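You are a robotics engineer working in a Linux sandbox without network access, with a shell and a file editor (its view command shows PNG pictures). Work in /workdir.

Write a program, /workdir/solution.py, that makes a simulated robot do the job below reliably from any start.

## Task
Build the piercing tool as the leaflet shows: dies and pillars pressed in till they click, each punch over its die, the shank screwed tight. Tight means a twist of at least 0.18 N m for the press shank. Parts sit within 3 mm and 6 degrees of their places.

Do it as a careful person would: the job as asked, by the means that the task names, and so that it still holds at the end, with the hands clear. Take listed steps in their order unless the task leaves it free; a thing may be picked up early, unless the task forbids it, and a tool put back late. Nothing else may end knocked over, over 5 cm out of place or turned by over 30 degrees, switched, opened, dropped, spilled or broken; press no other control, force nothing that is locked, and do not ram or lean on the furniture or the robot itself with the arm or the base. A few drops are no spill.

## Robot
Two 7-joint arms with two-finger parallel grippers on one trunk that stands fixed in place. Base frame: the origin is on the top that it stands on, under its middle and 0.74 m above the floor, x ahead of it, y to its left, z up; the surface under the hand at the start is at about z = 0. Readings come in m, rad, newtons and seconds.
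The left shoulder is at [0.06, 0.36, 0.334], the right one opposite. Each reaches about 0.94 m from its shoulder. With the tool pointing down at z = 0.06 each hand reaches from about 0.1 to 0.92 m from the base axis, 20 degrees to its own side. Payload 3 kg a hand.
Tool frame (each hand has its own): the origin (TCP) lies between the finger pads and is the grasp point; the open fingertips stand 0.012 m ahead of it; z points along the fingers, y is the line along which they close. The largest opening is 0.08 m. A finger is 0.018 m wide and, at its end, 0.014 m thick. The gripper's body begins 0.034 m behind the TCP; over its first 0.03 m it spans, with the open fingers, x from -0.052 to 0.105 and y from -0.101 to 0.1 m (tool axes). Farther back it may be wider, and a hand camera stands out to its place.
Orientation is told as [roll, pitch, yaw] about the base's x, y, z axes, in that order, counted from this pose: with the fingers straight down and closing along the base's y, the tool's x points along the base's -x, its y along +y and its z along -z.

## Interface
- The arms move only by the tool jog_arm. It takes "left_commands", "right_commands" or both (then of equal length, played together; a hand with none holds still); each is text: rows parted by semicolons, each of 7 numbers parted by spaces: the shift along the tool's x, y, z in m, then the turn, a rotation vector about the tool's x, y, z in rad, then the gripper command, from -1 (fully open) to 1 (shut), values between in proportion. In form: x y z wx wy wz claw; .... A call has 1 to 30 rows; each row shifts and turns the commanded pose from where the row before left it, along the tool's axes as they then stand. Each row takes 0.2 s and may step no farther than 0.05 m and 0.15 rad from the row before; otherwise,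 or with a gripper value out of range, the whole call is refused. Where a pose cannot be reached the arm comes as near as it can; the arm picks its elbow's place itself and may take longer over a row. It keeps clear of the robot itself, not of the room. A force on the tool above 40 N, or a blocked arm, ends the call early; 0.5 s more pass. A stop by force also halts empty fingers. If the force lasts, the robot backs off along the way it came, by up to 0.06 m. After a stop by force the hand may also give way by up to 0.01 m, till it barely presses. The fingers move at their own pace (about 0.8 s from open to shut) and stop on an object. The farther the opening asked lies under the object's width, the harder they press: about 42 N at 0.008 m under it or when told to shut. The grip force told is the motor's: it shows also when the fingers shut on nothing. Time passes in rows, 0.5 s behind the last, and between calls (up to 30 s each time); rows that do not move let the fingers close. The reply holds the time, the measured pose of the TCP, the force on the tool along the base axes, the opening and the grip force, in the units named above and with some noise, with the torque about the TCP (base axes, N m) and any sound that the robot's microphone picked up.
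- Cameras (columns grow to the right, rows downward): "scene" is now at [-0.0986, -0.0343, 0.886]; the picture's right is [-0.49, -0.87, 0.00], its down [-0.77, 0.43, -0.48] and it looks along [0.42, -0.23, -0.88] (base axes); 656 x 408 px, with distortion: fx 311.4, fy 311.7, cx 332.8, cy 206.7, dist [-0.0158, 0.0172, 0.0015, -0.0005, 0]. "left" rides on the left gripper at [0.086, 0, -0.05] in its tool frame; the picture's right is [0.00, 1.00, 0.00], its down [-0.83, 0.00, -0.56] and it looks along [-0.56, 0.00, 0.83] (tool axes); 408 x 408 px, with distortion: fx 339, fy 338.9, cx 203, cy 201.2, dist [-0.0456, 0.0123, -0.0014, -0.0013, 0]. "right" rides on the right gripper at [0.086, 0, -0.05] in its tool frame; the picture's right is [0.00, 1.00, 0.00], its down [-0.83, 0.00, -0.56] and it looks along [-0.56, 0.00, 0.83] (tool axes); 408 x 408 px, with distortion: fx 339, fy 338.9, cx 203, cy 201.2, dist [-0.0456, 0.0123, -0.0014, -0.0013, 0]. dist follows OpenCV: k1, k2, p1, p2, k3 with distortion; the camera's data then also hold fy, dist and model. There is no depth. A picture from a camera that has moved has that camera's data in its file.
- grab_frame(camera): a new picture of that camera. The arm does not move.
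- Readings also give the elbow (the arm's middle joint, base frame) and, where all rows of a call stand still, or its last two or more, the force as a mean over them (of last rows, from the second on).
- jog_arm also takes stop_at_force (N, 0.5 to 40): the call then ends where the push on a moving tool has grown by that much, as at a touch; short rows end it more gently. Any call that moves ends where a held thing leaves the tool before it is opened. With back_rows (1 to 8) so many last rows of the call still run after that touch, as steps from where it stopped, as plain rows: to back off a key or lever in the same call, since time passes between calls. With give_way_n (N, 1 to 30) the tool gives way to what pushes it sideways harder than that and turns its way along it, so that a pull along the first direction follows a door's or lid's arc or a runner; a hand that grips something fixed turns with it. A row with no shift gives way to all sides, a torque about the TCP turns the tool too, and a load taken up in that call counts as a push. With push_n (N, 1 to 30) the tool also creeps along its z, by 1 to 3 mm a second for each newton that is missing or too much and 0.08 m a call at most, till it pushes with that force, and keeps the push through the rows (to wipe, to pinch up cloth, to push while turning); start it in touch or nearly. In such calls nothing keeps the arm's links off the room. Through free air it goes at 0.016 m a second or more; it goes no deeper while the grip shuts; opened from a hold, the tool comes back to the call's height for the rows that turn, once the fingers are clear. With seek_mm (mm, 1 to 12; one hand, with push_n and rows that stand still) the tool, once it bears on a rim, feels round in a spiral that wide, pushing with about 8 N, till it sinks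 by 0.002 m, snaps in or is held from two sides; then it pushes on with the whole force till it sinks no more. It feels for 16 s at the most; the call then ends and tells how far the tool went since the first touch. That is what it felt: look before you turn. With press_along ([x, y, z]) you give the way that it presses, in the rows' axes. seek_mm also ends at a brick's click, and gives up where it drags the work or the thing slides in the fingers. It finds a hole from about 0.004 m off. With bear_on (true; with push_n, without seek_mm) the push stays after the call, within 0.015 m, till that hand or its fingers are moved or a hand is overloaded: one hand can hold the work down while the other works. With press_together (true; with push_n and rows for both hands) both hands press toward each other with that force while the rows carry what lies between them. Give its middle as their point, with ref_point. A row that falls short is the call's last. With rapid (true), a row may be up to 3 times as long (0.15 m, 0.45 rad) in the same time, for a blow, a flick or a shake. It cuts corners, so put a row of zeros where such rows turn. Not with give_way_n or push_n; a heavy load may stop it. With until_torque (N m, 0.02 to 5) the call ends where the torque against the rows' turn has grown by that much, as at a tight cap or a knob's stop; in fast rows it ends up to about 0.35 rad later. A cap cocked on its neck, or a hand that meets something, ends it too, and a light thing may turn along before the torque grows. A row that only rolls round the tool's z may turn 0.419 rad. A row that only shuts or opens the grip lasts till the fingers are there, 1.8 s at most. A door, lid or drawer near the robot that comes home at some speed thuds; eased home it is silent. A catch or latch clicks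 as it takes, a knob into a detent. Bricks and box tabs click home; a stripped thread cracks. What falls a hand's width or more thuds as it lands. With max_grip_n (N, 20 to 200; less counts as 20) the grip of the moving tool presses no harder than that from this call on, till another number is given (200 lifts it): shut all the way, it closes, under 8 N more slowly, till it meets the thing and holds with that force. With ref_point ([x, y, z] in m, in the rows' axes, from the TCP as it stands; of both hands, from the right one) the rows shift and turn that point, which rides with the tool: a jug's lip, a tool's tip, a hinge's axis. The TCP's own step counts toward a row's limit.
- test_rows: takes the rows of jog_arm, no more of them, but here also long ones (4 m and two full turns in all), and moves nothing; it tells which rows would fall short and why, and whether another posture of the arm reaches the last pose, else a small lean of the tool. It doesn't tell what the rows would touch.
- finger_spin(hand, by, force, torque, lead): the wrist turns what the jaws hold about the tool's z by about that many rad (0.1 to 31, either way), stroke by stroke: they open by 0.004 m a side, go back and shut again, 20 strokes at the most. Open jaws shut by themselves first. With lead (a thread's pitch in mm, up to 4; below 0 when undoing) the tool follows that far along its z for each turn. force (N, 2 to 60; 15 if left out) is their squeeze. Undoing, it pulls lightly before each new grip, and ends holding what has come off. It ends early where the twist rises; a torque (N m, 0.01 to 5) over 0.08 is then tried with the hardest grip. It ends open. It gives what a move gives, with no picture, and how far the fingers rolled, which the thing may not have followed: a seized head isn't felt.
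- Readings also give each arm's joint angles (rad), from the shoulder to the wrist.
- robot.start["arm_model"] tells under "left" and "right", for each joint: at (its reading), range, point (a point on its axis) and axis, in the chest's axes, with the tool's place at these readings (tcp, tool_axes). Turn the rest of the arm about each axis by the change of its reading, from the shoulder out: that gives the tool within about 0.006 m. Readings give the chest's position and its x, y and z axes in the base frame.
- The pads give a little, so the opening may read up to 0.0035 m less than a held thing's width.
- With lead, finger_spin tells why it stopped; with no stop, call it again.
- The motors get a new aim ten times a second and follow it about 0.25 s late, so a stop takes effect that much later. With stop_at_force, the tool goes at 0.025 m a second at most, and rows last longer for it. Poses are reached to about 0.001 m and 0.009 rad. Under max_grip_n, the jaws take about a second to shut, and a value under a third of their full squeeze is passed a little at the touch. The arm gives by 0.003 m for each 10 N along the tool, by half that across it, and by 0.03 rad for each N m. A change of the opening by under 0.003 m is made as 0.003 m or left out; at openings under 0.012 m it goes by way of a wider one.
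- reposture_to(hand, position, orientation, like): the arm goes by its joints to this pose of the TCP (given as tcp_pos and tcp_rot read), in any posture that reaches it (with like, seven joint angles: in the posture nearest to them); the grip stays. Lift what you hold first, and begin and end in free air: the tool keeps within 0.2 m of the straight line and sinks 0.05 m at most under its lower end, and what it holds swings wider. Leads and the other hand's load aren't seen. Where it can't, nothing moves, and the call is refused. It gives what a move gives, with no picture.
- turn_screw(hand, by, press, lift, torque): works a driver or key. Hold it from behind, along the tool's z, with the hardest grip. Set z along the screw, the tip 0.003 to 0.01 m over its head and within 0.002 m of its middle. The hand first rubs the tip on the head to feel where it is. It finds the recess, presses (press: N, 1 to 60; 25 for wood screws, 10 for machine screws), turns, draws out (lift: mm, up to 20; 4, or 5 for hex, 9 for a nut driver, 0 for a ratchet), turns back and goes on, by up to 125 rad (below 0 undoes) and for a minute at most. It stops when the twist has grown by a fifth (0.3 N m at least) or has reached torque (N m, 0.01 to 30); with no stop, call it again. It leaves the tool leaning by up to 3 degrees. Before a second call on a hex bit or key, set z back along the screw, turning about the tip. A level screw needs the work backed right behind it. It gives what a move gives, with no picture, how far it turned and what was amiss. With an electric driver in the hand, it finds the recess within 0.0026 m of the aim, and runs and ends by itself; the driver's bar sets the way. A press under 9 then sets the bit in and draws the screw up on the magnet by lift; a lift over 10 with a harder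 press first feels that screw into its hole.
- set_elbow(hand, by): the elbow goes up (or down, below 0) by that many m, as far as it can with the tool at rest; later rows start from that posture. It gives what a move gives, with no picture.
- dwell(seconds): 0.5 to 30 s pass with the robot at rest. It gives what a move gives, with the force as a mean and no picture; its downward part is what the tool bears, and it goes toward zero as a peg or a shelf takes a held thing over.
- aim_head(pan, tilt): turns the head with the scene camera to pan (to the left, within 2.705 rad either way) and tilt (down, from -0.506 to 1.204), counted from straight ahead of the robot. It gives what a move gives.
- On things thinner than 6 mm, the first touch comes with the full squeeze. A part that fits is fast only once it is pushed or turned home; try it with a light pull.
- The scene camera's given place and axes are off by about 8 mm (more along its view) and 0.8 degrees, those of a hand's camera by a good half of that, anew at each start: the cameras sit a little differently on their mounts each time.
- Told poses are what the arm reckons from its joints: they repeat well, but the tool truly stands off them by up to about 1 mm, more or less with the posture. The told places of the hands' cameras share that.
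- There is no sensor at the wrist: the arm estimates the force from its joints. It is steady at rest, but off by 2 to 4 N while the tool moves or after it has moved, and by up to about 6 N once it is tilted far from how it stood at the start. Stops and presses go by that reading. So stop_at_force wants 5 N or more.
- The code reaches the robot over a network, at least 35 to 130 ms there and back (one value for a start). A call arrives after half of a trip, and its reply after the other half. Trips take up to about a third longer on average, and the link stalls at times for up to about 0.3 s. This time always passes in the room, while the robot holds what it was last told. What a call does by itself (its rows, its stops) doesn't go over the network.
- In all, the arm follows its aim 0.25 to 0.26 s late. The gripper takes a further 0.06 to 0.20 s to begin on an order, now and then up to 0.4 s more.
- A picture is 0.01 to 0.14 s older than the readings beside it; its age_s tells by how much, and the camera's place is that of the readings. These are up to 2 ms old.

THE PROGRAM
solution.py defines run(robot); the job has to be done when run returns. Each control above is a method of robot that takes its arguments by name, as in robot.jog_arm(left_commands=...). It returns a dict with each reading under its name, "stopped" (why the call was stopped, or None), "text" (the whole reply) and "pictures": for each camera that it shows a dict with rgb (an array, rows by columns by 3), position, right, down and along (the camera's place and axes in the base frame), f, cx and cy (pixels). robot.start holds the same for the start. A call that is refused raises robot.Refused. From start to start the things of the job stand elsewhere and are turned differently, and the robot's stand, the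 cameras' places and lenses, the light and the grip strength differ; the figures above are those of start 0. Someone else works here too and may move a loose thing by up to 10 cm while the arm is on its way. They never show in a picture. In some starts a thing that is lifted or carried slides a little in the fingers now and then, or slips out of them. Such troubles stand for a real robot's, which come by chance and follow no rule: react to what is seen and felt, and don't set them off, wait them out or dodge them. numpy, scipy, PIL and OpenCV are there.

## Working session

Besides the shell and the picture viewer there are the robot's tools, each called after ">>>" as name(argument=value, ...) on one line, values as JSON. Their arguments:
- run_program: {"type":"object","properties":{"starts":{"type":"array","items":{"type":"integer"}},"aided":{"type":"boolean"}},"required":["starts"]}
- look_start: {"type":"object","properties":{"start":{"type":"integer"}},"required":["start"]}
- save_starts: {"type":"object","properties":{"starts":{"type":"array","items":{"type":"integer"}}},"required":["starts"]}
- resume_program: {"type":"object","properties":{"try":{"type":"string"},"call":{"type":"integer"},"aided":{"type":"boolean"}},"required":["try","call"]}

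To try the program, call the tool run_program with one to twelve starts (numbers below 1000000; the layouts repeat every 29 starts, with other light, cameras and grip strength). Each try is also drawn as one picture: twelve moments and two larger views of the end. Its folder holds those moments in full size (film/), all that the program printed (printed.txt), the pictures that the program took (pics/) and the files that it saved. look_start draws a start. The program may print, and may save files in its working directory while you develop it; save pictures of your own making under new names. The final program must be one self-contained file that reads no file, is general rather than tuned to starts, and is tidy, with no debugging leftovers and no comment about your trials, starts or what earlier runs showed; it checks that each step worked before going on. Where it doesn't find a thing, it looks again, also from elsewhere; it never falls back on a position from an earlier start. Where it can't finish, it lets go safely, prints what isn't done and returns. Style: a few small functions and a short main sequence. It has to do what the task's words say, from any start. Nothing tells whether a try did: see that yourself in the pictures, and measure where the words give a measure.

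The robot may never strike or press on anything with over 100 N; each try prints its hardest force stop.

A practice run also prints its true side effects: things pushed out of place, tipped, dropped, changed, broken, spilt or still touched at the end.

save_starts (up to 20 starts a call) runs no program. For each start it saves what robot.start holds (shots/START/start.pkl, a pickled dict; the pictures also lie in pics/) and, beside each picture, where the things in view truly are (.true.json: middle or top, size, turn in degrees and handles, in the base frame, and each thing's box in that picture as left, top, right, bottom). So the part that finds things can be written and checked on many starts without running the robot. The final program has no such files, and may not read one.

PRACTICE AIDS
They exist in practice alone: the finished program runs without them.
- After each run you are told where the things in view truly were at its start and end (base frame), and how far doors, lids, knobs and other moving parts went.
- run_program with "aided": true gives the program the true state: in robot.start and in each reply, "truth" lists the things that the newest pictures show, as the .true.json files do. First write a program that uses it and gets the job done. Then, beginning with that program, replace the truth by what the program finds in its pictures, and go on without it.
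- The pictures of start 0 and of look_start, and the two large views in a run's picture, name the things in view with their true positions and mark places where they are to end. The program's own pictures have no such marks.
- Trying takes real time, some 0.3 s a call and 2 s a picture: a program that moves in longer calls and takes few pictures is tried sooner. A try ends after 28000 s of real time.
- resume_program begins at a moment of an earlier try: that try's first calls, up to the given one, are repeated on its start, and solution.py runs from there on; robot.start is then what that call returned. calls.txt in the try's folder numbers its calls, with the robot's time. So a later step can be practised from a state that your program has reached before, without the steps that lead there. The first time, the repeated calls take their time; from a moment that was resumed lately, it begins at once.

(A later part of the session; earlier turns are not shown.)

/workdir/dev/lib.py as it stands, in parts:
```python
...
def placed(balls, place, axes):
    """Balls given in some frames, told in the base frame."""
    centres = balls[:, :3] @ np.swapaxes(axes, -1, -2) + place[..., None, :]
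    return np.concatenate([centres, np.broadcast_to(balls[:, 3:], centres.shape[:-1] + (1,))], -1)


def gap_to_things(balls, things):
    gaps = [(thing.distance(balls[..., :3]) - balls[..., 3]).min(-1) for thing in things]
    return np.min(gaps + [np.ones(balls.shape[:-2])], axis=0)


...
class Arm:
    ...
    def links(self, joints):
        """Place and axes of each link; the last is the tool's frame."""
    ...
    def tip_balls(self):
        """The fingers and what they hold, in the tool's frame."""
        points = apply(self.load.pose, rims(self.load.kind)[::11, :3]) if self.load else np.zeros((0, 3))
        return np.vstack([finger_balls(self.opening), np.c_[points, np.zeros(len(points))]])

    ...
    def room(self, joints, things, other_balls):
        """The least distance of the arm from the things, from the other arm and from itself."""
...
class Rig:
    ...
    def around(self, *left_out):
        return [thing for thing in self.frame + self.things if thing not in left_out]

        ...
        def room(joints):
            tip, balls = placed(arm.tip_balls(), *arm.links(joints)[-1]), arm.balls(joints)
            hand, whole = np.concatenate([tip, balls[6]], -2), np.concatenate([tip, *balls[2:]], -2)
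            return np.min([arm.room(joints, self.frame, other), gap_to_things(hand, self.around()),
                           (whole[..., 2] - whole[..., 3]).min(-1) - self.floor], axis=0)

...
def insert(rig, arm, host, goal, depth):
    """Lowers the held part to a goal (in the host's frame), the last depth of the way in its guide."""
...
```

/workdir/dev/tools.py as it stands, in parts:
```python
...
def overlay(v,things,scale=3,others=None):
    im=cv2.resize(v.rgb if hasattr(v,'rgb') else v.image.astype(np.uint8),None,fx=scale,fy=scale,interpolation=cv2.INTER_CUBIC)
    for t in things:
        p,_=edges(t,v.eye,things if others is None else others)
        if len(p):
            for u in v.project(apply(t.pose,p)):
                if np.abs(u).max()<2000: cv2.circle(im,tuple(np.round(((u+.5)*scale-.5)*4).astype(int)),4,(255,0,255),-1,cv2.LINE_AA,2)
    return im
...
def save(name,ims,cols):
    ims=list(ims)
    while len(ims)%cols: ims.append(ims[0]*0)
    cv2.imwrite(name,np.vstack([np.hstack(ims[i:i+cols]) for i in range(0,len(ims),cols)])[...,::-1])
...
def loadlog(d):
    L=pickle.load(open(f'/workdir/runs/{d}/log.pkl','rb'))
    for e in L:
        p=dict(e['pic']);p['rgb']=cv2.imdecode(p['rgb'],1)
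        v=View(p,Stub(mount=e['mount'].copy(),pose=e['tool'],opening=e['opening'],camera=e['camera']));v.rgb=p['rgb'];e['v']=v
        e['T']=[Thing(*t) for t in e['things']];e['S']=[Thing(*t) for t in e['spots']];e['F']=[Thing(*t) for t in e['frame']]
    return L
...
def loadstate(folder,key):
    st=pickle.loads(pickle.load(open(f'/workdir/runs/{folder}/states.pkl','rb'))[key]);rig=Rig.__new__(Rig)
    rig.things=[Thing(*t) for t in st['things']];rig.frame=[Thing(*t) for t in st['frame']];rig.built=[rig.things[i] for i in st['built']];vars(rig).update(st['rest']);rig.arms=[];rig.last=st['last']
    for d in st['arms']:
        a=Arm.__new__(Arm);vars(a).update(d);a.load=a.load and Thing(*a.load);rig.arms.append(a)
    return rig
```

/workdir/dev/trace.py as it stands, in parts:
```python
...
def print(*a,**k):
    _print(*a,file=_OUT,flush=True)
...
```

```bash
cd /workdir && sed -n '/#286 /,/#297 /p' runs/013_start17/trace.txt | cut -c1-200; cat > tmp/a8.py <<'E'
import sys;sys.path.insert(0,'/workdir/dev')
from tools import *
rig=loadstate('013_start1','T371');arm=rig.arms[1];g=rig.dbg_goal[1];o=rig.arms[0];print(arm.joints,g,o.joints)
other=np.vstack(o.balls(o.joints))
for j in np.linspace(arm.joints,g,12):
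    tip,balls=placed(arm.tip_balls(), *arm.links(j)[-1]), arm.balls(j);hand,whole=np.concatenate([tip,balls[6]],-2),np.concatenate([tip,*balls[2:]],-2)
    print(np.array([arm.room(j,rig.frame,other),gap_to_things(hand,rig.around()),(whole[...,2]-whole[...,3]).min(-1)-rig.floor]),np.array([gap_to_things(whole,[f]) for f in rig.frame]))
L=loadlog('013_start8');e=L[66];L2=loadlog('013_start17');e2=L2[-1]
save('tmp/o.png',[overlay(e['v'],[],2),overlay(e['v'],e['S'][2:],2),overlay(e2['v'],e2['S'],2)],3)
E
python3 tmp/a8.py
```

```text
    #286 rep l t529 [724.1 458.2 411.1] F [-0.2  1.3 -0.2] w54.0 sl1.04 
    #287 rep l t532 [ 518.5 -208.1  349.1] F [ 0.3  0.4 -0.6] w54.0 sl0.97 
!! #287 reposture_to was refused: it found no way there; nothing moved
    #288 rep l t534 [ 374.  -287.1  242.3] F [ 2.4  0.3 -0.2] w54.0 sl1.02 
!! #288 reposture_to was refused: it found no way there; nothing moved
    #289 jog l t541 [ 251.9 -309.5  164.9] F [1.3 0.8 0. ] w54.0 sl1.07 
    #290 jog l t544 [ 210.5 -316.9  138.4] F [ 1.1  0.7 -0.6] w54.0 sl1.01 
   spot v48 stripper 0.44 [ 1.3  0.   0.   0.   0.  -6.9]
    #293 jog l t547 [ 210.2 -316.7  108. ] F [0.3 0.2 0.5] w54.0 sl0.96 
   spot v49 stripper 0.42 [-0.  -0.1  0.   0.   0.   0.3]
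    #296 jog l t550 [ 210.1 -316.7  108.2] F [0.3 0.3 0.4] w54.0 sl0.96 
    #297 jog l t551 [ 210.5 -316.2  138.4] F [ 0.4  0.3 -0.9] w54.0 sl1.01 
[-1.901 -0.096 -0.052  1.693 -0.005  1.546  0.   ] [-0.2905  0.2406  1.3848  2.6011 -0.4691  0.5444 -1.5477] [-1.983 -0.103 -0.077  1.702 -0.009  1.538  0.003]
[0.2911 0.4595 0.3911] [0.4706 0.2911 0.6936 0.3511 0.4183 0.292 ]
[0.2919 0.3988 0.3604] [0.4744 0.2948 0.6986 0.3516 0.423  0.2919]
[0.2803 0.2803 0.3112] [0.4786 0.2999 0.7041 0.352  0.4265 0.2803]
[0.1605 0.1605 0.2634] [0.4827 0.306  0.7098 0.3521 0.4286 0.1605]
[0.0911 0.0482 0.2182] [0.4867 0.3125 0.7152 0.352  0.4291 0.0482]
[0.0504 0.0065 0.1765] [0.4901 0.3191 0.72   0.3517 0.3375 0.0065]
[ 0.0144 -0.0309  0.1391] [ 0.4928  0.3253  0.7239  0.3513  0.2253 -0.0309]
[-0.0215 -0.0659  0.1041] [ 0.4945  0.3308  0.7158  0.3506  0.1117 -0.0659]
[-0.052  -0.0954  0.0746] [ 0.4248  0.3268  0.5962  0.3425  0.0006 -0.0954]
[-0.0371 -0.0371  0.0519] [ 0.3276  0.309   0.4847  0.3167 -0.0149 -0.0371]
[0.05   0.05   0.0364] [0.2409 0.229  0.365  0.2943 0.05   0.1028]
[0.1224 0.098  0.028 ] [0.1224 0.1242 0.2165 0.2753 0.1734 0.2521]
```

View /workdir/tmp/o.png

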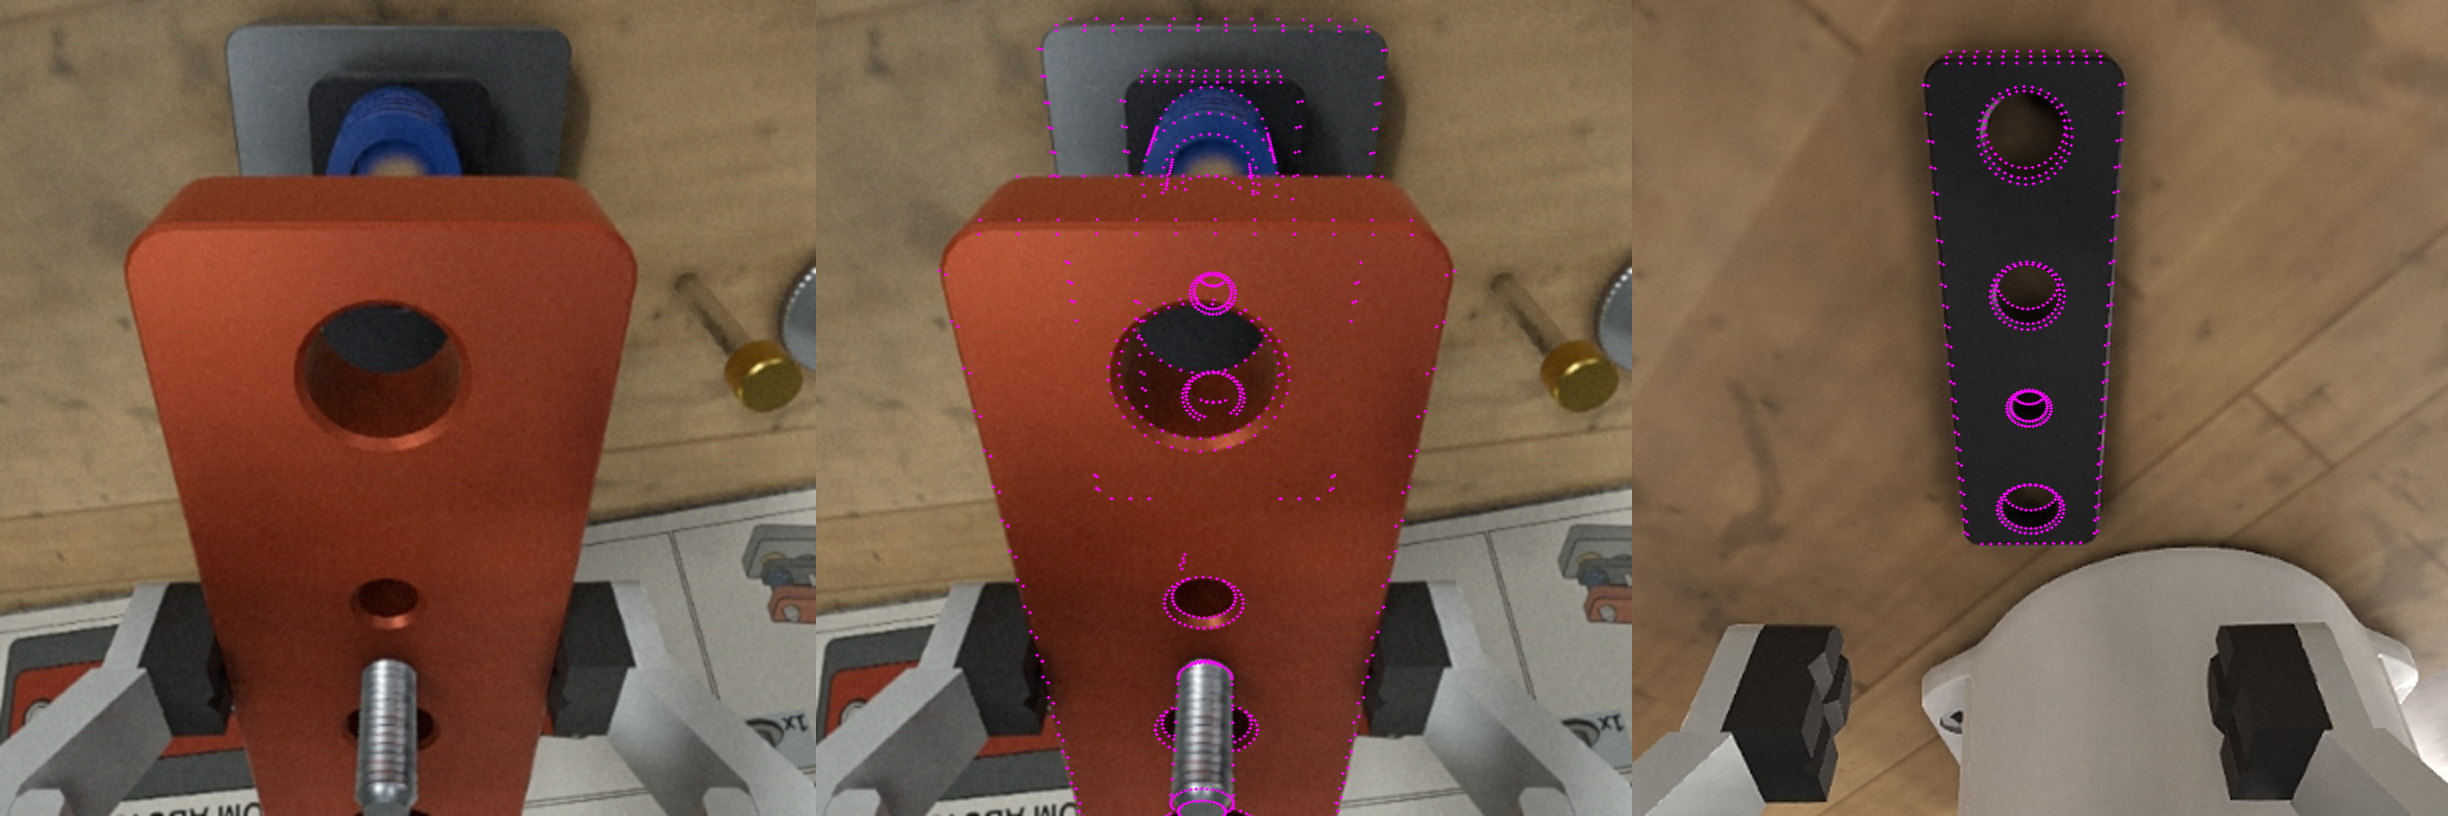

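```bash
cd /workdir && wc -l src/*.py dev/*.py && cat src/10_shapes.py src/20_vision.py
```

```text
   190 src/10_shapes.py
   216 src/20_vision.py
    88 src/25_finding.py
   151 src/30_arm.py
   125 src/40_rig.py
    66 src/50_planning.py
    95 src/60_looking.py
   167 src/70_handling.py
    73 src/80_job.py
    28 dev/base0.py
    69 dev/cal0.py
    13 dev/ed.py
    32 dev/exp_margin.py
    36 dev/exp_move.py
   126 dev/exp_phys.py
    25 dev/exp_survey.py
     9 dev/fake.py
    28 dev/kin0.py
  1171 dev/lib.py
    10 dev/mont.py
    26 dev/plan_all.py
    10 dev/test_find.py
    60 dev/tools.py
    71 dev/trace.py
  2885 total
"""Builds the piercing tool in the leaflet's order, finding every part with the hand cameras.

Lengths are in metres, but for the shape tables (mm). A pose is a 4 x 4 matrix in the base frame.
"""
from contextlib import suppress
from dataclasses import dataclass
from functools import cache, cached_property, partial
from itertools import product

import cv2
import numpy as np
from scipy.sparse.csgraph import dijkstra
from scipy.spatial.distance import cdist
from scipy.spatial.transform import Rotation

MM = 0.001
UP = np.array([0.0, 0.0, 1.0])


class Trouble(Exception):
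    """A step did not work."""


# ---------------------------------------------------------------- poses

def rot_z(angle):
    c, s, o = np.cos(angle), np.sin(angle), np.zeros(np.shape(angle))
    return np.stack([c, -s, o, s, c, o, o, o, o + 1], -1).reshape(o.shape + (3, 3))


def rot_y(angle):
    c, s, o = np.cos(angle), np.sin(angle), np.zeros(np.shape(angle))
    return np.stack([c, o, s, o, o + 1, o, -s, o, c], -1).reshape(o.shape + (3, 3))


def pose_of(place=(0, 0, 0), axes=np.eye(3)):
    pose = np.eye(4)
    pose[:3, :3], pose[:3, 3] = axes, place
    return pose


def nudge(six):
    """The pose of a shift and a rotation vector."""
    return pose_of(six[:3], Rotation.from_rotvec(six[3:]).as_matrix())


def raised(pose, height):
    return pose_of(UP * height) @ pose


def apply(pose, points):
    return np.asarray(points) @ pose[:3, :3].T + pose[:3, 3]


def unit(vectors):
    return vectors / (np.linalg.norm(vectors, axis=-1, keepdims=True) + 1e-12)


inv, norm = np.linalg.inv, np.linalg.norm


# ---------------------------------------------------------------- shapes

def block(length, width, foot, top, corner=5, x=0, bevel=1):
    return np.array([x, length / 2, width / 2, corner, bevel, foot, top]) * MM


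def rod(diameter, foot, top, bevel=1, x=0):
    return block(diameter, diameter, foot, top, diameter / 2, x, bevel)


@dataclass
class Shape:
    """Upright blocks and rods. The first has the colour, and the holes (x, diameter), which go through or not."""
    colour: str
    solids: list
    holes: tuple = ()
    lead_in: float = 1
    through: bool = True

    @property
    def height(self):
        return max(solid[6] for solid in self.solids)

    @property
    def width(self):
        return 2 * self.solids[0][2]

    @property
    def round(self):
        return self.solids[0][1] == self.solids[0][3]


SHAPES = {
    "shoe": Shape("grey", [block(150, 84, 0, 20)], ((-52, 16.25), (-16, 24.3), (16, 18.3), (52, 16.25)), 1, False),
    "holder": Shape("green", [block(208, 56, 0, 24)], ((-78, 18), (-26, 18), (26, 16), (78, 10)), 0.7, False),
    "stripper": Shape("grey", [block(134, 40, 0, 10)], ((-52, 17.4), (-16, 15.4), (16, 9.6), (52, 17.4))),
    "punch plate": Shape("orange", [block(138, 50, 0, 16), rod(8, 16, 36)], ((-52, 17), (-16, 14.7), (16, 8.7), (52, 17))),
    "large die": Shape("grey", [rod(24, 0, 19)], ((0, 14.4),), 0),
    "small die": Shape("grey", [rod(18, 0, 19)], ((0, 8.4),), 0),
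    "pillar": Shape("grey", [rod(16, 0, 89.7), rod(11, 94, 94, 0)]),
    "collar": Shape("gold", [rod(26, 0, 12)], ((0, 16.7),)),
    "spring": Shape("blue", [rod(26, 0, 28, 0)], ((0, 16.7),)),
    "large punch": Shape("gold", [rod(20, 52, 62), rod(14, 0, 52, 0)]),
    "small punch": Shape("gold", [rod(16, 52, 62), rod(8, 0, 52, 0)]),
    "shank": Shape("grey", [rod(50, 0, 6), rod(25, 5, 36, 1.5)]),
    "leaflet": Shape("grey", [block(420, 297, -4, 0)]),
    "far side": Shape("grey", [block(1200, 1200, 0, 270)]),
    "arm base": Shape("grey", [rod(140, 0, 140), block(130, 130, 0, 100, 30, -60), block(150, 190, 0, 30, 30, -80)]),
    "mast foot": Shape("grey", [rod(100, 0, 100), block(180, 50, 85, 125, 10, -12)]),
    "mast": Shape("grey", [block(50, 40, 0, 900)]),
}


@dataclass(eq=False)
class Thing:
    kind: str
    pose: np.ndarray

    @property
    def shape(self):
        return SHAPES[self.kind]

    @property
    def place(self):
        return self.pose[:3, 3]

    @property
    def middle(self):
        return apply(self.pose, UP * self.shape.height / 2)

    def distance(self, points, hollow=False):
        """Signed distance of points from the thing's surface, with its holes open if hollow."""
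        x, y, z = np.moveaxis(apply(inv(self.pose), points), -1, 0)
        nearest = np.inf
        for centre, half_x, half_y, corner, bevel, foot, top in self.shape.solids:
            flat = corner_distance(abs(x - centre) - half_x + corner, abs(y) - half_y + corner) - corner
            for hole_x, diameter in self.shape.holes if hollow else ():
                flat = np.maximum(flat, diameter / 2 * MM - np.hypot(x - hole_x * MM, y))
            tall = np.maximum(foot - z, z - top)
            nearest = np.minimum(nearest, np.maximum(corner_distance(flat, tall), (flat + tall + bevel) / np.sqrt(2)))
        return nearest


def corner_distance(a, b):
    return np.hypot(np.maximum(a, 0), np.maximum(b, 0)) + np.minimum(np.maximum(a, b), 0)


def rim(solid, z, inset=0):
    """Points round a solid at one height, and the rim's direction at each."""
    centre, (half_x, half_y, corner) = solid[0], solid[1:4] - inset
    if half_x == corner:
        turn = rot_z(np.arange(36) * np.pi / 18)
        return turn[:, :, 0] * corner + [centre, 0, z], turn[:, :, 1]
    xs, ys = np.linspace(-1, 1, 24) * (half_x - corner), np.linspace(-1, 1, 12) * (half_y - corner)
    points = [(x, s * half_y, z) for x in xs for s in (1, -1)] + [(s * half_x, y, z) for y in ys for s in (1, -1)]
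    return np.array(points) + [centre, 0, 0], np.repeat(np.eye(3)[:2], [48, 24], axis=0)


@cache
def rims(kind):
    """Points and directions of a kind's edges; a bevel has two."""
    shape, found = SHAPES[kind], []
    walls = [(solid, 1, (1, -1)) for solid in shape.solids]
    walls += [(np.r_[rod(size, 0, 0, shape.lead_in, x)[:5], shape.solids[0][5:]], -1, (1, -1)[:1 + shape.through])
              for x, size in shape.holes]
    for solid, inward, ends in walls:
        bevel = solid[4]
        for end, drop in product(ends, {0, bevel}):
            found.append(np.hstack(rim(solid, solid[5 + (end > 0)] - end * drop, inward * (bevel - drop))))
    return np.vstack(found)


def edges(thing, eye, others=()):
    """Points and directions (in the thing's frame) of the edges that can be seen from eye."""
    local_eye, found = apply(inv(thing.pose), eye), [rims(thing.kind)]
    for centre, radius, _, corner, _, foot, top in thing.shape.solids:
        x, y = local_eye[0] - centre, local_eye[1]
        if radius == corner and np.hypot(x, y) > 1.5 * radius:
            for side, z in product((1, -1), np.arange(foot + 2 * MM, top - MM, 2 * MM)):
                across = np.arctan2(y, x) + side * np.arccos(radius / np.hypot(x, y))
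                found.append([centre + radius * np.cos(across), radius * np.sin(across), z, *UP])
    found = np.vstack(found)
    world = apply(thing.pose, found[:, :3])
    sight = world[:, None] + unit(eye - world)[:, None] * np.geomspace(0.5 * MM, 0.2, 34)[:, None]
    near = [each for each in others if each is not thing and each.distance(sight[::8, ::4]).min() < 0.04]
    seen = np.all([each.distance(sight, hollow=True).min(1) > -0.02 * MM for each in (thing, *near)], axis=0)
    return found[seen, :3], found[seen, 3:]


# ---------------------------------------------------------------- pictures and edge fitting

class View:
    """A hand camera's picture, with the tool's pose at that moment."""

    def __init__(self, picture, arm):
        self.mount, self.tool, self.opening = arm.mount, arm.pose, arm.opening
        axes = camera_axes(picture)
        self.told = pose_of(arm.pose[:3, 3] - axes @ inv(arm.camera)[:3, 3], axes)
        self.lens = np.array([[picture["f"], 0, picture["cx"]],
                              [0, picture.get("fy", picture["f"]), picture["cy"]], [0, 0, 1]])
        self.dist = np.array(picture.get("dist", np.zeros(5)), float)
        self.image = cv2.GaussianBlur(np.asarray(picture["rgb"], np.float32), (0, 0), 0.7)

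    @property
    def pose(self):
        return self.told @ nudge(self.mount)

    @property
    def eye(self):
        return self.pose[:3, 3]

    @property
    def free(self):
        """1 where the fingers do not hide the picture."""
        mask = np.ones(self.image.shape[:2], np.float32)
        finger = np.array([(x, y + self.opening / 2, z) for x in (-0.01, 0.01)
                           for y, z in ((0.001, 0.013), (0.017, 0.013), (0.03, -0.03), (0.001, -0.03))])
        for side in (1, -1):
            corners = self.project(apply(self.tool, finger * [1, side, 1])).round().astype(np.int32)
            cv2.fillConvexPoly(mask, cv2.convexHull(corners), 0)
        return mask

    def project(self, points):
        x, y, z = np.moveaxis(apply(inv(self.pose), points), -1, 0)
        x, y = (np.clip(v / np.maximum(z, MM), -2, 2) for v in (x, y))
        (k1, k2, p1, p2, k3), r = self.dist, x * x + y * y
        gain = 1 + r * (k1 + r * (k2 + r * k3))
        bent = np.stack([x * gain + 2 * p1 * x * y + p2 * (r + 2 * x * x),
                         y * gain + 2 * p2 * x * y + p1 * (r + 2 * y * y)], -1)
        return bent * np.diag(self.lens)[:2] + self.lens[:2, 2]

    def ground(self, pixels, z):
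        """Where the pixels' rays meet the level z."""
        flat = cv2.undistortPoints(np.array(pixels, float).reshape(-1, 1, 2), self.lens, self.dist)[:, 0]
        rays = np.c_[flat, np.ones(len(flat))] @ self.pose[:3, :3].T
        return self.eye + rays * (z - self.eye[2]) / np.minimum(rays[:, 2:], -0.01)

    def at(self, mask, points):
        """A mask's values at the points; 0 outside the picture and behind the fingers."""
        return sample(mask * self.free, self.project(points), cv2.BORDER_CONSTANT)

    @cached_property
    def colours(self):
        """A mask for each colour, judged against the wood's tint so that the light does not matter."""
        red, light, blue = np.moveaxis(np.log(cv2.GaussianBlur(self.image, (0, 0), 0.7) + 4), -1, 0)
        red, blue = red - light, blue - light
        woody = (abs(red - 0.22) < 0.22) & (abs(blue + 0.38) < 0.24)
        red, light, blue = (each - np.median(each[woody] if woody.any() else each) for each in (red, light, blue))
        grey = (abs(blue - 0.34) < 0.21) & (red > -0.4)
        return {"gold": (blue < -0.25) & (red < 0.3), "orange": red > 0.35, "green": (red < -0.35) & (blue < 0.2),
                "blue": blue > 0.55, "grey": grey, "white": grey & (light > 0), "wood": np.hypot(red, blue) < 0.12}


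def camera_axes(picture):
    return Rotation.from_matrix(np.c_[picture["right"], picture["down"], picture["along"]]).as_matrix()


def sample(image, pixels, border=cv2.BORDER_REPLICATE):
    grid = pixels.astype(np.float32).reshape(len(pixels), -1, 2)
    values = cv2.remap(image, grid, None, cv2.INTER_LINEAR, borderMode=border)
    return values.reshape(pixels.shape[:-1] + image.shape[2:])


def shown_edges(view, thing, others):
    """The edge points (in the thing's frame) that the view shows, and their normals in the picture."""
    if abs(view.project(thing.middle) - view.lens[:2, 2]).max() < 2 * view.lens[0, 2]:
        points, directions = edges(thing, view.eye, others)
        if len(points):
            shown = view.at(1, apply(thing.pose, points)) > 0.99
            ends = view.project(apply(thing.pose, [points[shown], (points + 0.1 * MM * directions)[shown]]))
            return points[shown], unit(ends[1] - ends[0])[:, ::-1] * [1, -1]
    return np.zeros((0, 3)), np.zeros((0, 2))


def match_edges(view, thing, reach, others):
    """Seeks each edge of the thing up to reach pixels to its sides.

    Returns the edge points, the pixels found, the edges' normals and their contrast; None if few show.
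    """
    points, normals = shown_edges(view, thing, others)
    if len(points) < 8:
        return None
    pixels, along = view.project(apply(thing.pose, points)), normals[:, ::-1] * [1, -1]
    steps = np.arange(-reach - 1, reach + 1.01, 0.25)
    line = pixels[:, None] + steps[:, None] * normals[:, None]
    profile = np.mean([sample(view.image, line + k * along[:, None]) for k in (-1, 0, 1)], axis=0)
    slope, steps = norm(profile[:, 6:] - profile[:, :-6], axis=-1), steps[4:-4]
    before, here, after = slope[:, :-2], slope[:, 1:-1], slope[:, 2:]
    peaks = here * ((here >= before) & (here > after))
    best = np.arange(len(points)), np.argmax(peaks * np.exp(-(steps / reach) ** 2), axis=1)
    fraction = (after[best] - before[best]) / np.maximum(2 * (2 * here[best] - before[best] - after[best]), 1e-3)
    offsets = steps[best[1]] + 0.25 * np.clip(fraction, -1, 1)
    return points, pixels + offsets[:, None] * normals, normals, np.minimum(peaks[best] / 25, 1) ** 2


def misfit(view, points, match):
    """How many pixels the points lie beside the edges found for them."""
    return ((view.project(points) - match[1]) * match[2]).sum(-1)


def support(views, thing, others=()):
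    """The share of the thing's edges that the views bear out; 0 if none shows it."""
    borne = shown = 0
    for view in views:
        if match := match_edges(view, thing, 3, others):
            errors = misfit(view, apply(thing.pose, match[0]), match)
            borne, shown = borne + match[3] @ np.exp(-(errors / 1.4) ** 2), shown + len(errors)
    return borne / max(shown, 8)


class Body:
    """Things that move as one. play is how far they may well be off, along and about the frame's axes."""

    def __init__(self, things, play=None, frame=None):
        self.things, self.frame = things, things[0].pose if frame is None else frame
        self.play = np.array([0.006, 0.006, 0, 0, 0, 0.05 * (not things[0].shape.round)] if play is None else play)
        self.within, self.shift = [inv(self.frame) @ thing.pose for thing in things], np.zeros(6)

    def move(self, shift):
        self.shift[:] = shift
        for thing, within in zip(self.things, self.within):
            thing.pose = self.frame @ nudge(shift) @ within


def evolve(tries, score, jitters):
    """The best of many tries, bred on over a few ever finer rounds."""
    dice = np.random.default_rng(0)
    for number, jitter in enumerate([*jitters, 0]):
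        best = tries[np.argsort(-score(tries, number))[:40]]
        tries = np.vstack([best, np.repeat(best, 15, axis=0) + dice.normal(0, 1, (600, best.shape[1])) * jitter])
    return tries[0]


def seek(view, body, others=()):
    """Moves the body, within its play, to where the view shows most of its edges."""
    def score(tries, number):
        moved = points @ Rotation.from_rotvec(-tries[:, 3:]).as_matrix() + tries[:, None, :3]
        pixels, across = view.project(apply(body.frame, moved)), normals * (4, 3, 2, 1)[number]
        contrast = norm(sample(view.image, pixels + across) - sample(view.image, pixels - across), axis=-1)
        return np.tanh(contrast / 30).mean(1) - 0.004 * ((tries / (body.play + 1e-9)) ** 2).sum(1)

    shown = [shown_edges(view, thing, others) for thing in body.things]
    points = np.vstack([apply(within, each[0]) for within, each in zip(body.within, shown)])
    normals = np.vstack([each[1] for each in shown])
    if len(points) >= 8:
        tries = np.random.default_rng(0).normal(0, 1, (2000, 6)) * np.linspace(0, 1.6, 2000)[:, None] * body.play
        body.move(evolve(tries, score, np.outer([0.2, 0.1, 0.04], body.play)))


def leverage(frame, points, slopes):
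    """How shifts along and turns about a frame's axes change the misfits."""
    return np.c_[slopes @ frame[:3, :3], np.cross(points - frame[:3, 3], slopes) @ frame[:3, :3]]


def improve(matches, bodies, mounts, scale):
    """One robust least-squares step on the bodies and the cameras' mounts. Misfits over scale pixels count little."""
    play = np.array([body.play for body in bodies] + [[0.005] * 3 + [0.008] * 3] * len(mounts))
    values = np.array([body.shift for body in bodies] + list(mounts))
    stiffness, pull = np.eye(play.size), (values / (play + 1e-9)).ravel()
    for i, view, thing, match in matches:
        points = apply(thing.pose, match[0])
        errors = misfit(view, points + 1e-5 * np.eye(4)[:, None, :3], match)
        slopes, levers = (errors[:3] - errors[3]).T / 1e-5, np.zeros((len(points), *play.shape))
        levers[:, i] = leverage(bodies[i].frame, points, slopes)
        for j in (j for j, mount in enumerate(mounts) if mount is view.mount):
            levers[:, len(bodies) + j] = -leverage(view.pose, points, slopes)
        levers = (levers * play).reshape(len(points), -1)
        weighed = levers.T * match[3] / (1 + (errors[3] / scale) ** 2)
        stiffness, pull = stiffness + weighed @ levers, pull + weighed @ errors[3]
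    values -= np.linalg.solve(stiffness, pull).reshape(play.shape) * play
    for body, shift in zip(bodies, values):
        body.move(shift)
    for mount, shift in zip(mounts, values[len(bodies):]):
        mount[:] = shift


def align(views, bodies, others=(), reaches=(5, 3, 2), mounts=()):
    """Moves the bodies, and mends the cameras' mounts, till the edges lie on those in the views."""
    for reach in reaches:
        matches = [(i, view, thing, match) for i, body in enumerate(bodies) for thing in body.things for view in views
                   if (match := match_edges(view, thing, reach, others))]
        for _ in range(3):
            improve(matches, bodies, mounts, reach / 3)


def spot(view, body, others=()):
    """Finds a body near where it is thought to be, and tells how well its first thing shows there."""
    seek(view, body, others)
    align([view], [body], others, (3, 2))
    return support([view], body.things[0], others)


def calibrate(views, things, others):
    """Finds how the cameras truly sit on the hands, from things that several views show."""
    mounts, matches = list({id(view.mount): view.mount for view in views}.values()), []
    for view, (i, thing) in product(views, enumerate(things)):
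        twin, rest = Thing(thing.kind, thing.pose), [each for each in others if each is not thing]
        if spot(view, Body([twin], [0.01, 0.01, 0.004, 0, 0, 0.03]), rest) > 0.4:
            matches.append((i, view, thing, match_edges(view, twin, 2, rest)))
    bodies = [Body([thing]) for thing in things]
    for scale in (30, 15, 8, 4, 2):
        improve(matches, bodies, mounts, scale)
    align(views, bodies, others, (4, 2), mounts)
```

```bash
cd /workdir && ls src && cat src/00*.py 2>/dev/null; cat src/25_finding.py src/30_arm.py
```

```text
10_shapes.py
20_vision.py
25_finding.py
30_arm.py
40_rig.py
50_planning.py
60_looking.py
70_handling.py
80_job.py
# ---------------------------------------------------------------- finding things

def find_leaflet(views):
    """The sheet that leans back from the robot, and the ground behind it, where other people's things lie."""
    def score(tries, _):
        points = sheet @ rot_z(-tries[:, 2]) + tries[:, None] * [1, 1, 0]
        return sum(view.at(view.colours["white"] - 3.0 * view.colours["wood"], points).sum(1) for view in views)

    lean = nudge([0, 0, 0.133, 1.06, 0, 0])
    sheet = apply(lean, np.mgrid[-0.2:0.201:0.05, -0.14:0.141:0.056, :1].reshape(3, -1).T)
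    tries = np.random.default_rng(0).uniform([0.2, -0.5, -2.8], [0.9, 0.5, -0.35], (5000, 3))
    x, y, heading = evolve(tries, score, np.outer([0.03, 0.02, 0.01, 0.005, 0.002], [1, 1, 4]))
    foot = pose_of((x, y, 0), rot_z(heading))
    return [Thing("leaflet", foot @ lean), Thing("far side", foot @ pose_of((0, 0.69, 0)))]


def blobs(view, colour):
    """The convex outlines of a colour's patches."""
    mask = (view.colours[colour] * view.free).astype(np.uint8)
    mask = cv2.morphologyEx(mask, cv2.MORPH_CLOSE, np.ones((3, 3)))
    outlines = cv2.findContours(mask, cv2.RETR_EXTERNAL, cv2.CHAIN_APPROX_SIMPLE)[0]
    return [cv2.convexHull(each).astype(np.float32) for each in outlines if cv2.contourArea(each) > 20]


def outline(view, thing):
    """The convex outline of the thing's coloured solid."""
    solid = thing.shape.solids[0]
    points = apply(thing.pose, np.vstack([rim(solid, z)[0] for z in solid[5:]]))
    return cv2.convexHull(view.project(points).astype(np.float32))


def overlap(a, b):
    shared = cv2.intersectConvexConvex(a, b)[0]
    return shared / (cv2.contourArea(a) + cv2.contourArea(b) - shared)


def guesses(view, kind):
    """Ways for a thing of this kind to stand so that it explains a patch of its colour."""
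    shape = SHAPES[kind]
    height = shape.solids[0][5:].mean()
    for blob in blobs(view, shape.colour):
        centre, sides, angle = cv2.minAreaRect(view.ground(blob, height)[:, :2].astype(np.float32))
        heading = np.radians(angle + 90 * (sides[1] > sides[0]))
        for turn in [0] if shape.round else [heading, heading + np.pi]:
            thing = Thing(kind, pose_of((*centre, 0), rot_z(turn)))
            if overlap(outline(view, thing), blob) > 0.45:
                yield thing


def likeness(views, thing, others):
    """How well the thing's edges and its colour show in the views, from 0 to 1."""
    hits = shown = 0
    for view in views:
        solid = np.zeros_like(view.free)
        cv2.fillConvexPoly(solid, outline(view, thing).round().astype(np.int32), 1)
        hits += (solid * view.free * view.colours[thing.shape.colour]).sum()
        shown += (solid * view.free).sum()
    return support(views, thing, others) * min(hits / (shown + 1) / 0.6, 1)


def find(views, kinds, known):
    """All things of these kinds that the views show besides the known ones, the surest first."""
    found = []
    for view in views:
        for thing in (thing for kind in kinds for thing in guesses(view, kind) if apart(view, thing, known)):
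            align([view], [Body([thing])], known, (8, 4, 2))
            if likeness([view], thing, known) > 0.25 and not any(alike(thing, each[1]) for each in found):
                align(views, [Body([thing])], known, (6, 3))
                found.append((likeness(views, thing, known), thing, view))
    chosen = []
    for score, thing, view in sorted(found, key=lambda each: -each[0]):
        if score > 0.2 and apart(view, thing, chosen):
            chosen.append(thing)
            thing.score = score
    return chosen


def apart(view, thing, others):
    """Whether the thing stands clear of the others, and its patch in the view is none of theirs."""
    patch = outline(view, thing)
    return all(each.distance(thing.middle) > 0.004 and
               (each.shape.colour != thing.shape.colour or overlap(outline(view, each), patch) < 0.3) for each in others)


def alike(a, b):
    return a.kind == b.kind and norm(a.place - b.place) < 0.006 and a.pose[:3, 0] @ b.pose[:3, 0] > 0.9


# ---------------------------------------------------------------- arms

DOWN = np.diag([-1.0, 1.0, -1.0])
UPPER_ARM, FOREARM, WRIST = np.array([[0.0825, 0, 0.316], [-0.0825, 0, 0.384], [-0.088, 0, 0.207]])
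LINK_BALLS = [np.array(balls) * MM for balls in (  # x, y, z, radius; from the shoulder out
    [(0, -75, 0, 60), (0, -30, 0, 60), (0, -30, -60, 58), (0, 0, -120, 58), (0, 0, -170, 58)],
    [(0, 30, 0, 60), (0, 75, 0, 60), (0, 30, 60, 58), (0, 0, 120, 58), (0, 0, 170, 58)],
    [(0, 0, 216, 58), (20, 10, 260, 55), (80, 60, 316, 55), (80, 20, 316, 55)],
    [(0, -20, 0, 55), (0, -60, 0, 55), (-80, 0, 60, 55), (-80, 0, 100, 58)],
    [(0, 0, -220, 58), (0, 45, -170, 50), (0, 80, -100, 35), (0, 75, 0, 55), (0, 40, 0, 55)],
    [(0, 0, 0, 50), (-88, 0, -35, 50), (-88, 0, 10, 50)],
    [(0, 0, -135, 46), (0, 65, -122, 24), (0, -65, -122, 24), (94, 0, -64, 21), (60, 0, -78, 12)]
    + [(0, y, -54, 20) for y in range(-82, 83, 20)] + [(0, y, -82, 29) for y in range(-75, 76, 30)]
    + [(-39, y, z, 15) for y in (-6, 6) for z in (-58, -73)])]


def finger_balls(opening):
    profile = [(3, 7, 5, 7), (-3, 7, 5, 7), (3, 7, -4, 7), (-3, 7, -4, 7), (0, 13, -16, 11), (0, 18, -29, 11)]
    return np.array([(x, s * (y + opening / 2 / MM), z, r) for x, y, z, r in profile for s in (1, -1)]) * MM


def placed(balls, place, axes):
    """Balls given in some frames, told in the base frame."""
    centres = balls[:, :3] @ np.swapaxes(axes, -1, -2) + place[..., None, :]
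    return np.concatenate([centres, np.broadcast_to(balls[:, 3:], centres.shape[:-1] + (1,))], -1)


def gap_to_things(balls, things):
    gaps = [(thing.distance(balls[..., :3]) - balls[..., 3]).min(-1) for thing in things]
    return np.min(gaps + [np.ones(balls.shape[:-2])], axis=0)


def gap_between(a, b):
    offset = a[..., :, None, :3] - b[..., None, :, :3]
    return (np.sqrt(np.einsum("...i,...i", offset, offset)) - a[..., :, None, 3] - b[..., None, :, 3]).min((-1, -2))


class Arm:
    """One arm's geometry and its readings."""

    def __init__(self, name, start):
        model = start["arm_model"][name]
        self.name, self.claw, self.mount, self.tuned = name, -1.0, np.zeros(6), False
        self.shoulder = np.add(start["chest position"], model["point"][0])
        self.limits = np.array(model["range"])
        self.signs = np.where(np.arange(7) % 2, 1, np.sign(model["axis"][0][2]))
        self.read(start)
        picture = start["pictures"][name]
        self.camera = inv(self.pose) @ pose_of(picture["position"], camera_axes(picture))
        self.aim = self.pose  # the commanded pose, which the rows of a move start from
        self.load = None  # the thing in the fingers, with its pose in the tool's frame

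    def read(self, reply):
        axes = Rotation.from_euler("xyz", reply[f"{self.name}_tcp_rot"]).as_matrix() @ DOWN
        self.pose = pose_of(reply[f"{self.name}_tcp_pos"], axes)
        self.joints = np.array(reply[f"{self.name}_joint angles"])
        self.force = np.array(reply[f"{self.name}_force"])
        self.opening = reply[f"{self.name}_gripper_width"]

    def links(self, joints):
        """Place and axes of each link; the last is the tool's frame."""
        angles, axes = np.asarray(joints) * self.signs, [np.eye(3)]
        for i in range(7):
            axes.append(axes[-1] @ (rot_y if i % 2 else rot_z)(angles[..., i]))
        elbow = self.shoulder + axes[3] @ UPPER_ARM
        wrist = elbow + axes[4] @ FOREARM
        return list(zip([self.shoulder] * 3 + [elbow, wrist, wrist, wrist + axes[6] @ WRIST], axes[1:]))

    def balls(self, joints):
        return [placed(balls, *link) for balls, link in zip(LINK_BALLS, self.links(joints))]

    def tip_balls(self):
        """The fingers and what they hold, in the tool's frame."""
        points = apply(self.load.pose, rims(self.load.kind)[::11, :3]) if self.load else np.zeros((0, 3))
        return np.vstack([finger_balls(self.opening), np.c_[points, np.zeros(len(points))]])

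    def postures(self, pose):
        """Joint angles for a tool pose, four for each step of the last joint; NaN where there are none."""
        q7 = np.arange(*self.limits[6], 0.06) * self.signs[6]
        axes6 = pose[:3, :3] @ rot_z(-q7)
        reach = pose[:3, 3] - axes6 @ WRIST - self.shoulder
        straight = np.arctan2(*UPPER_ARM[::2]) - np.arctan2(*FOREARM[::2])
        cosine = ((reach ** 2).sum(1) - norm(UPPER_ARM) ** 2 - norm(FOREARM) ** 2) / 2 / norm(UPPER_ARM) / norm(FOREARM)
        found = []
        with np.errstate(invalid="ignore"):
            q4 = straight + np.arccos(cosine)
            in4, in6 = rot_y(-q4) @ UPPER_ARM + FOREARM, np.einsum("nji,nj->ni", axes6, reach)
            swing = np.arccos(in4[:, 2] / np.hypot(in6[:, 0], in6[:, 2]))
        for flip in (1, -1):
            q6 = (flip * swing - np.arctan2(in6[:, 0], in6[:, 2]) + 2) % (2 * np.pi) - 2
            in5 = np.einsum("nij,nj->ni", rot_y(q6), in6) * in4[:, :1]
            q5 = np.arctan2(-in5[:, 1], in5[:, 0])
            axes3 = axes6 @ rot_y(-q6) @ rot_z(-q5) @ rot_y(-q4)
            for s in (1, -1):
                found.append(np.c_[np.arctan2(s * axes3[:, 1, 2], s * axes3[:, 0, 2]),
                                   s * np.arccos(np.clip(axes3[:, 2, 2], -1, 1)),
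                                   np.arctan2(s * axes3[:, 2, 1], -s * axes3[:, 2, 0]), q4, q5, q6, q7])
        return np.vstack(found) * self.signs

    def slack(self, joints):
        """How far the nearest joint is from its end, or the elbow from straight."""
        ends = np.minimum(joints - self.limits[:, 0], self.limits[:, 1] - joints).min(-1)
        return np.minimum(ends, joints[..., 3] - 0.55)

    def room(self, joints, things, other_balls):
        """The least distance of the arm from the things, from the other arm and from itself."""
        balls = self.balls(joints)
        outer = np.concatenate(balls[2:], -2)
        apart = cdist(outer[..., :3].reshape(-1, 3), other_balls[:, :3]) - other_balls[:, 3]
        apart = (apart.min(1).reshape(outer.shape[:-1]) - outer[..., 3]).min(-1)
        itself = gap_between(np.concatenate([balls[4][..., 3:, :], *balls[5:]], -2), np.concatenate(balls[:2], -2))
        return np.min([gap_to_things(outer, things), apart, itself + 0.02], axis=0)

    def parked(self, away_from):
        """A raised posture that turns the arm's back on a place."""
        x, y = (self.shoulder - away_from)[:2]
        side = np.sign(self.shoulder[1])
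        heading = side * np.clip(np.arctan2(side * y, x) % (2 * np.pi), 1.0, 2.7) if y * side > -abs(x) else side * 1.6
        return np.array([heading, -0.1, 0, 1.7, 0, np.pi - 1.6, 0]) * self.signs


def find_path(start, goal, room, limits):
    """Joint waypoints between which room() is ample, but for near the ends; None if there is no way."""
    def spare(joints):
        return room(joints) - np.minimum(0.035, (at_ends + 0.04 * cdist(joints, nodes[:2])).min(1))

    dice, nodes = np.random.default_rng(0), np.array([start, goal])
    at_ends = room(nodes) - 0.006
    for spread in (0, 0.15, 0.3, 0.5, 0.8, 1.2):
        extra = start + dice.uniform(-0.2, 1.2, (200, 1)) * (goal - start) + dice.normal(0, spread, (200, 7))
        extra = np.clip(extra, limits[:, 0] + 0.03, limits[:, 1] - 0.03)
        nodes = np.vstack([nodes, extra[spare(extra) > 0.01][:50 * bool(spread)]])
        cost, checked = cdist(nodes, nodes) + 0.3, set()
        for _ in range(60):
            before, route = dijkstra(cost, indices=1, return_predecessors=True)[1], [0]
            while route[-1] != 1 and before[route[-1]] >= 0:
                route.append(before[route[-1]])
            if route[-1] != 1:
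                break
            legs = set(zip(route, route[1:])) - checked
            for a, b in legs:
                steps = int(abs(nodes[a] - nodes[b]).max() / 0.03) + 2
                if spare(np.linspace(nodes[a], nodes[b], steps)).min() < 0:
                    cost[a, b] = cost[b, a] = np.inf
                else:
                    checked.add((a, b))
            if legs <= checked:
                return nodes[route]
    return None
```

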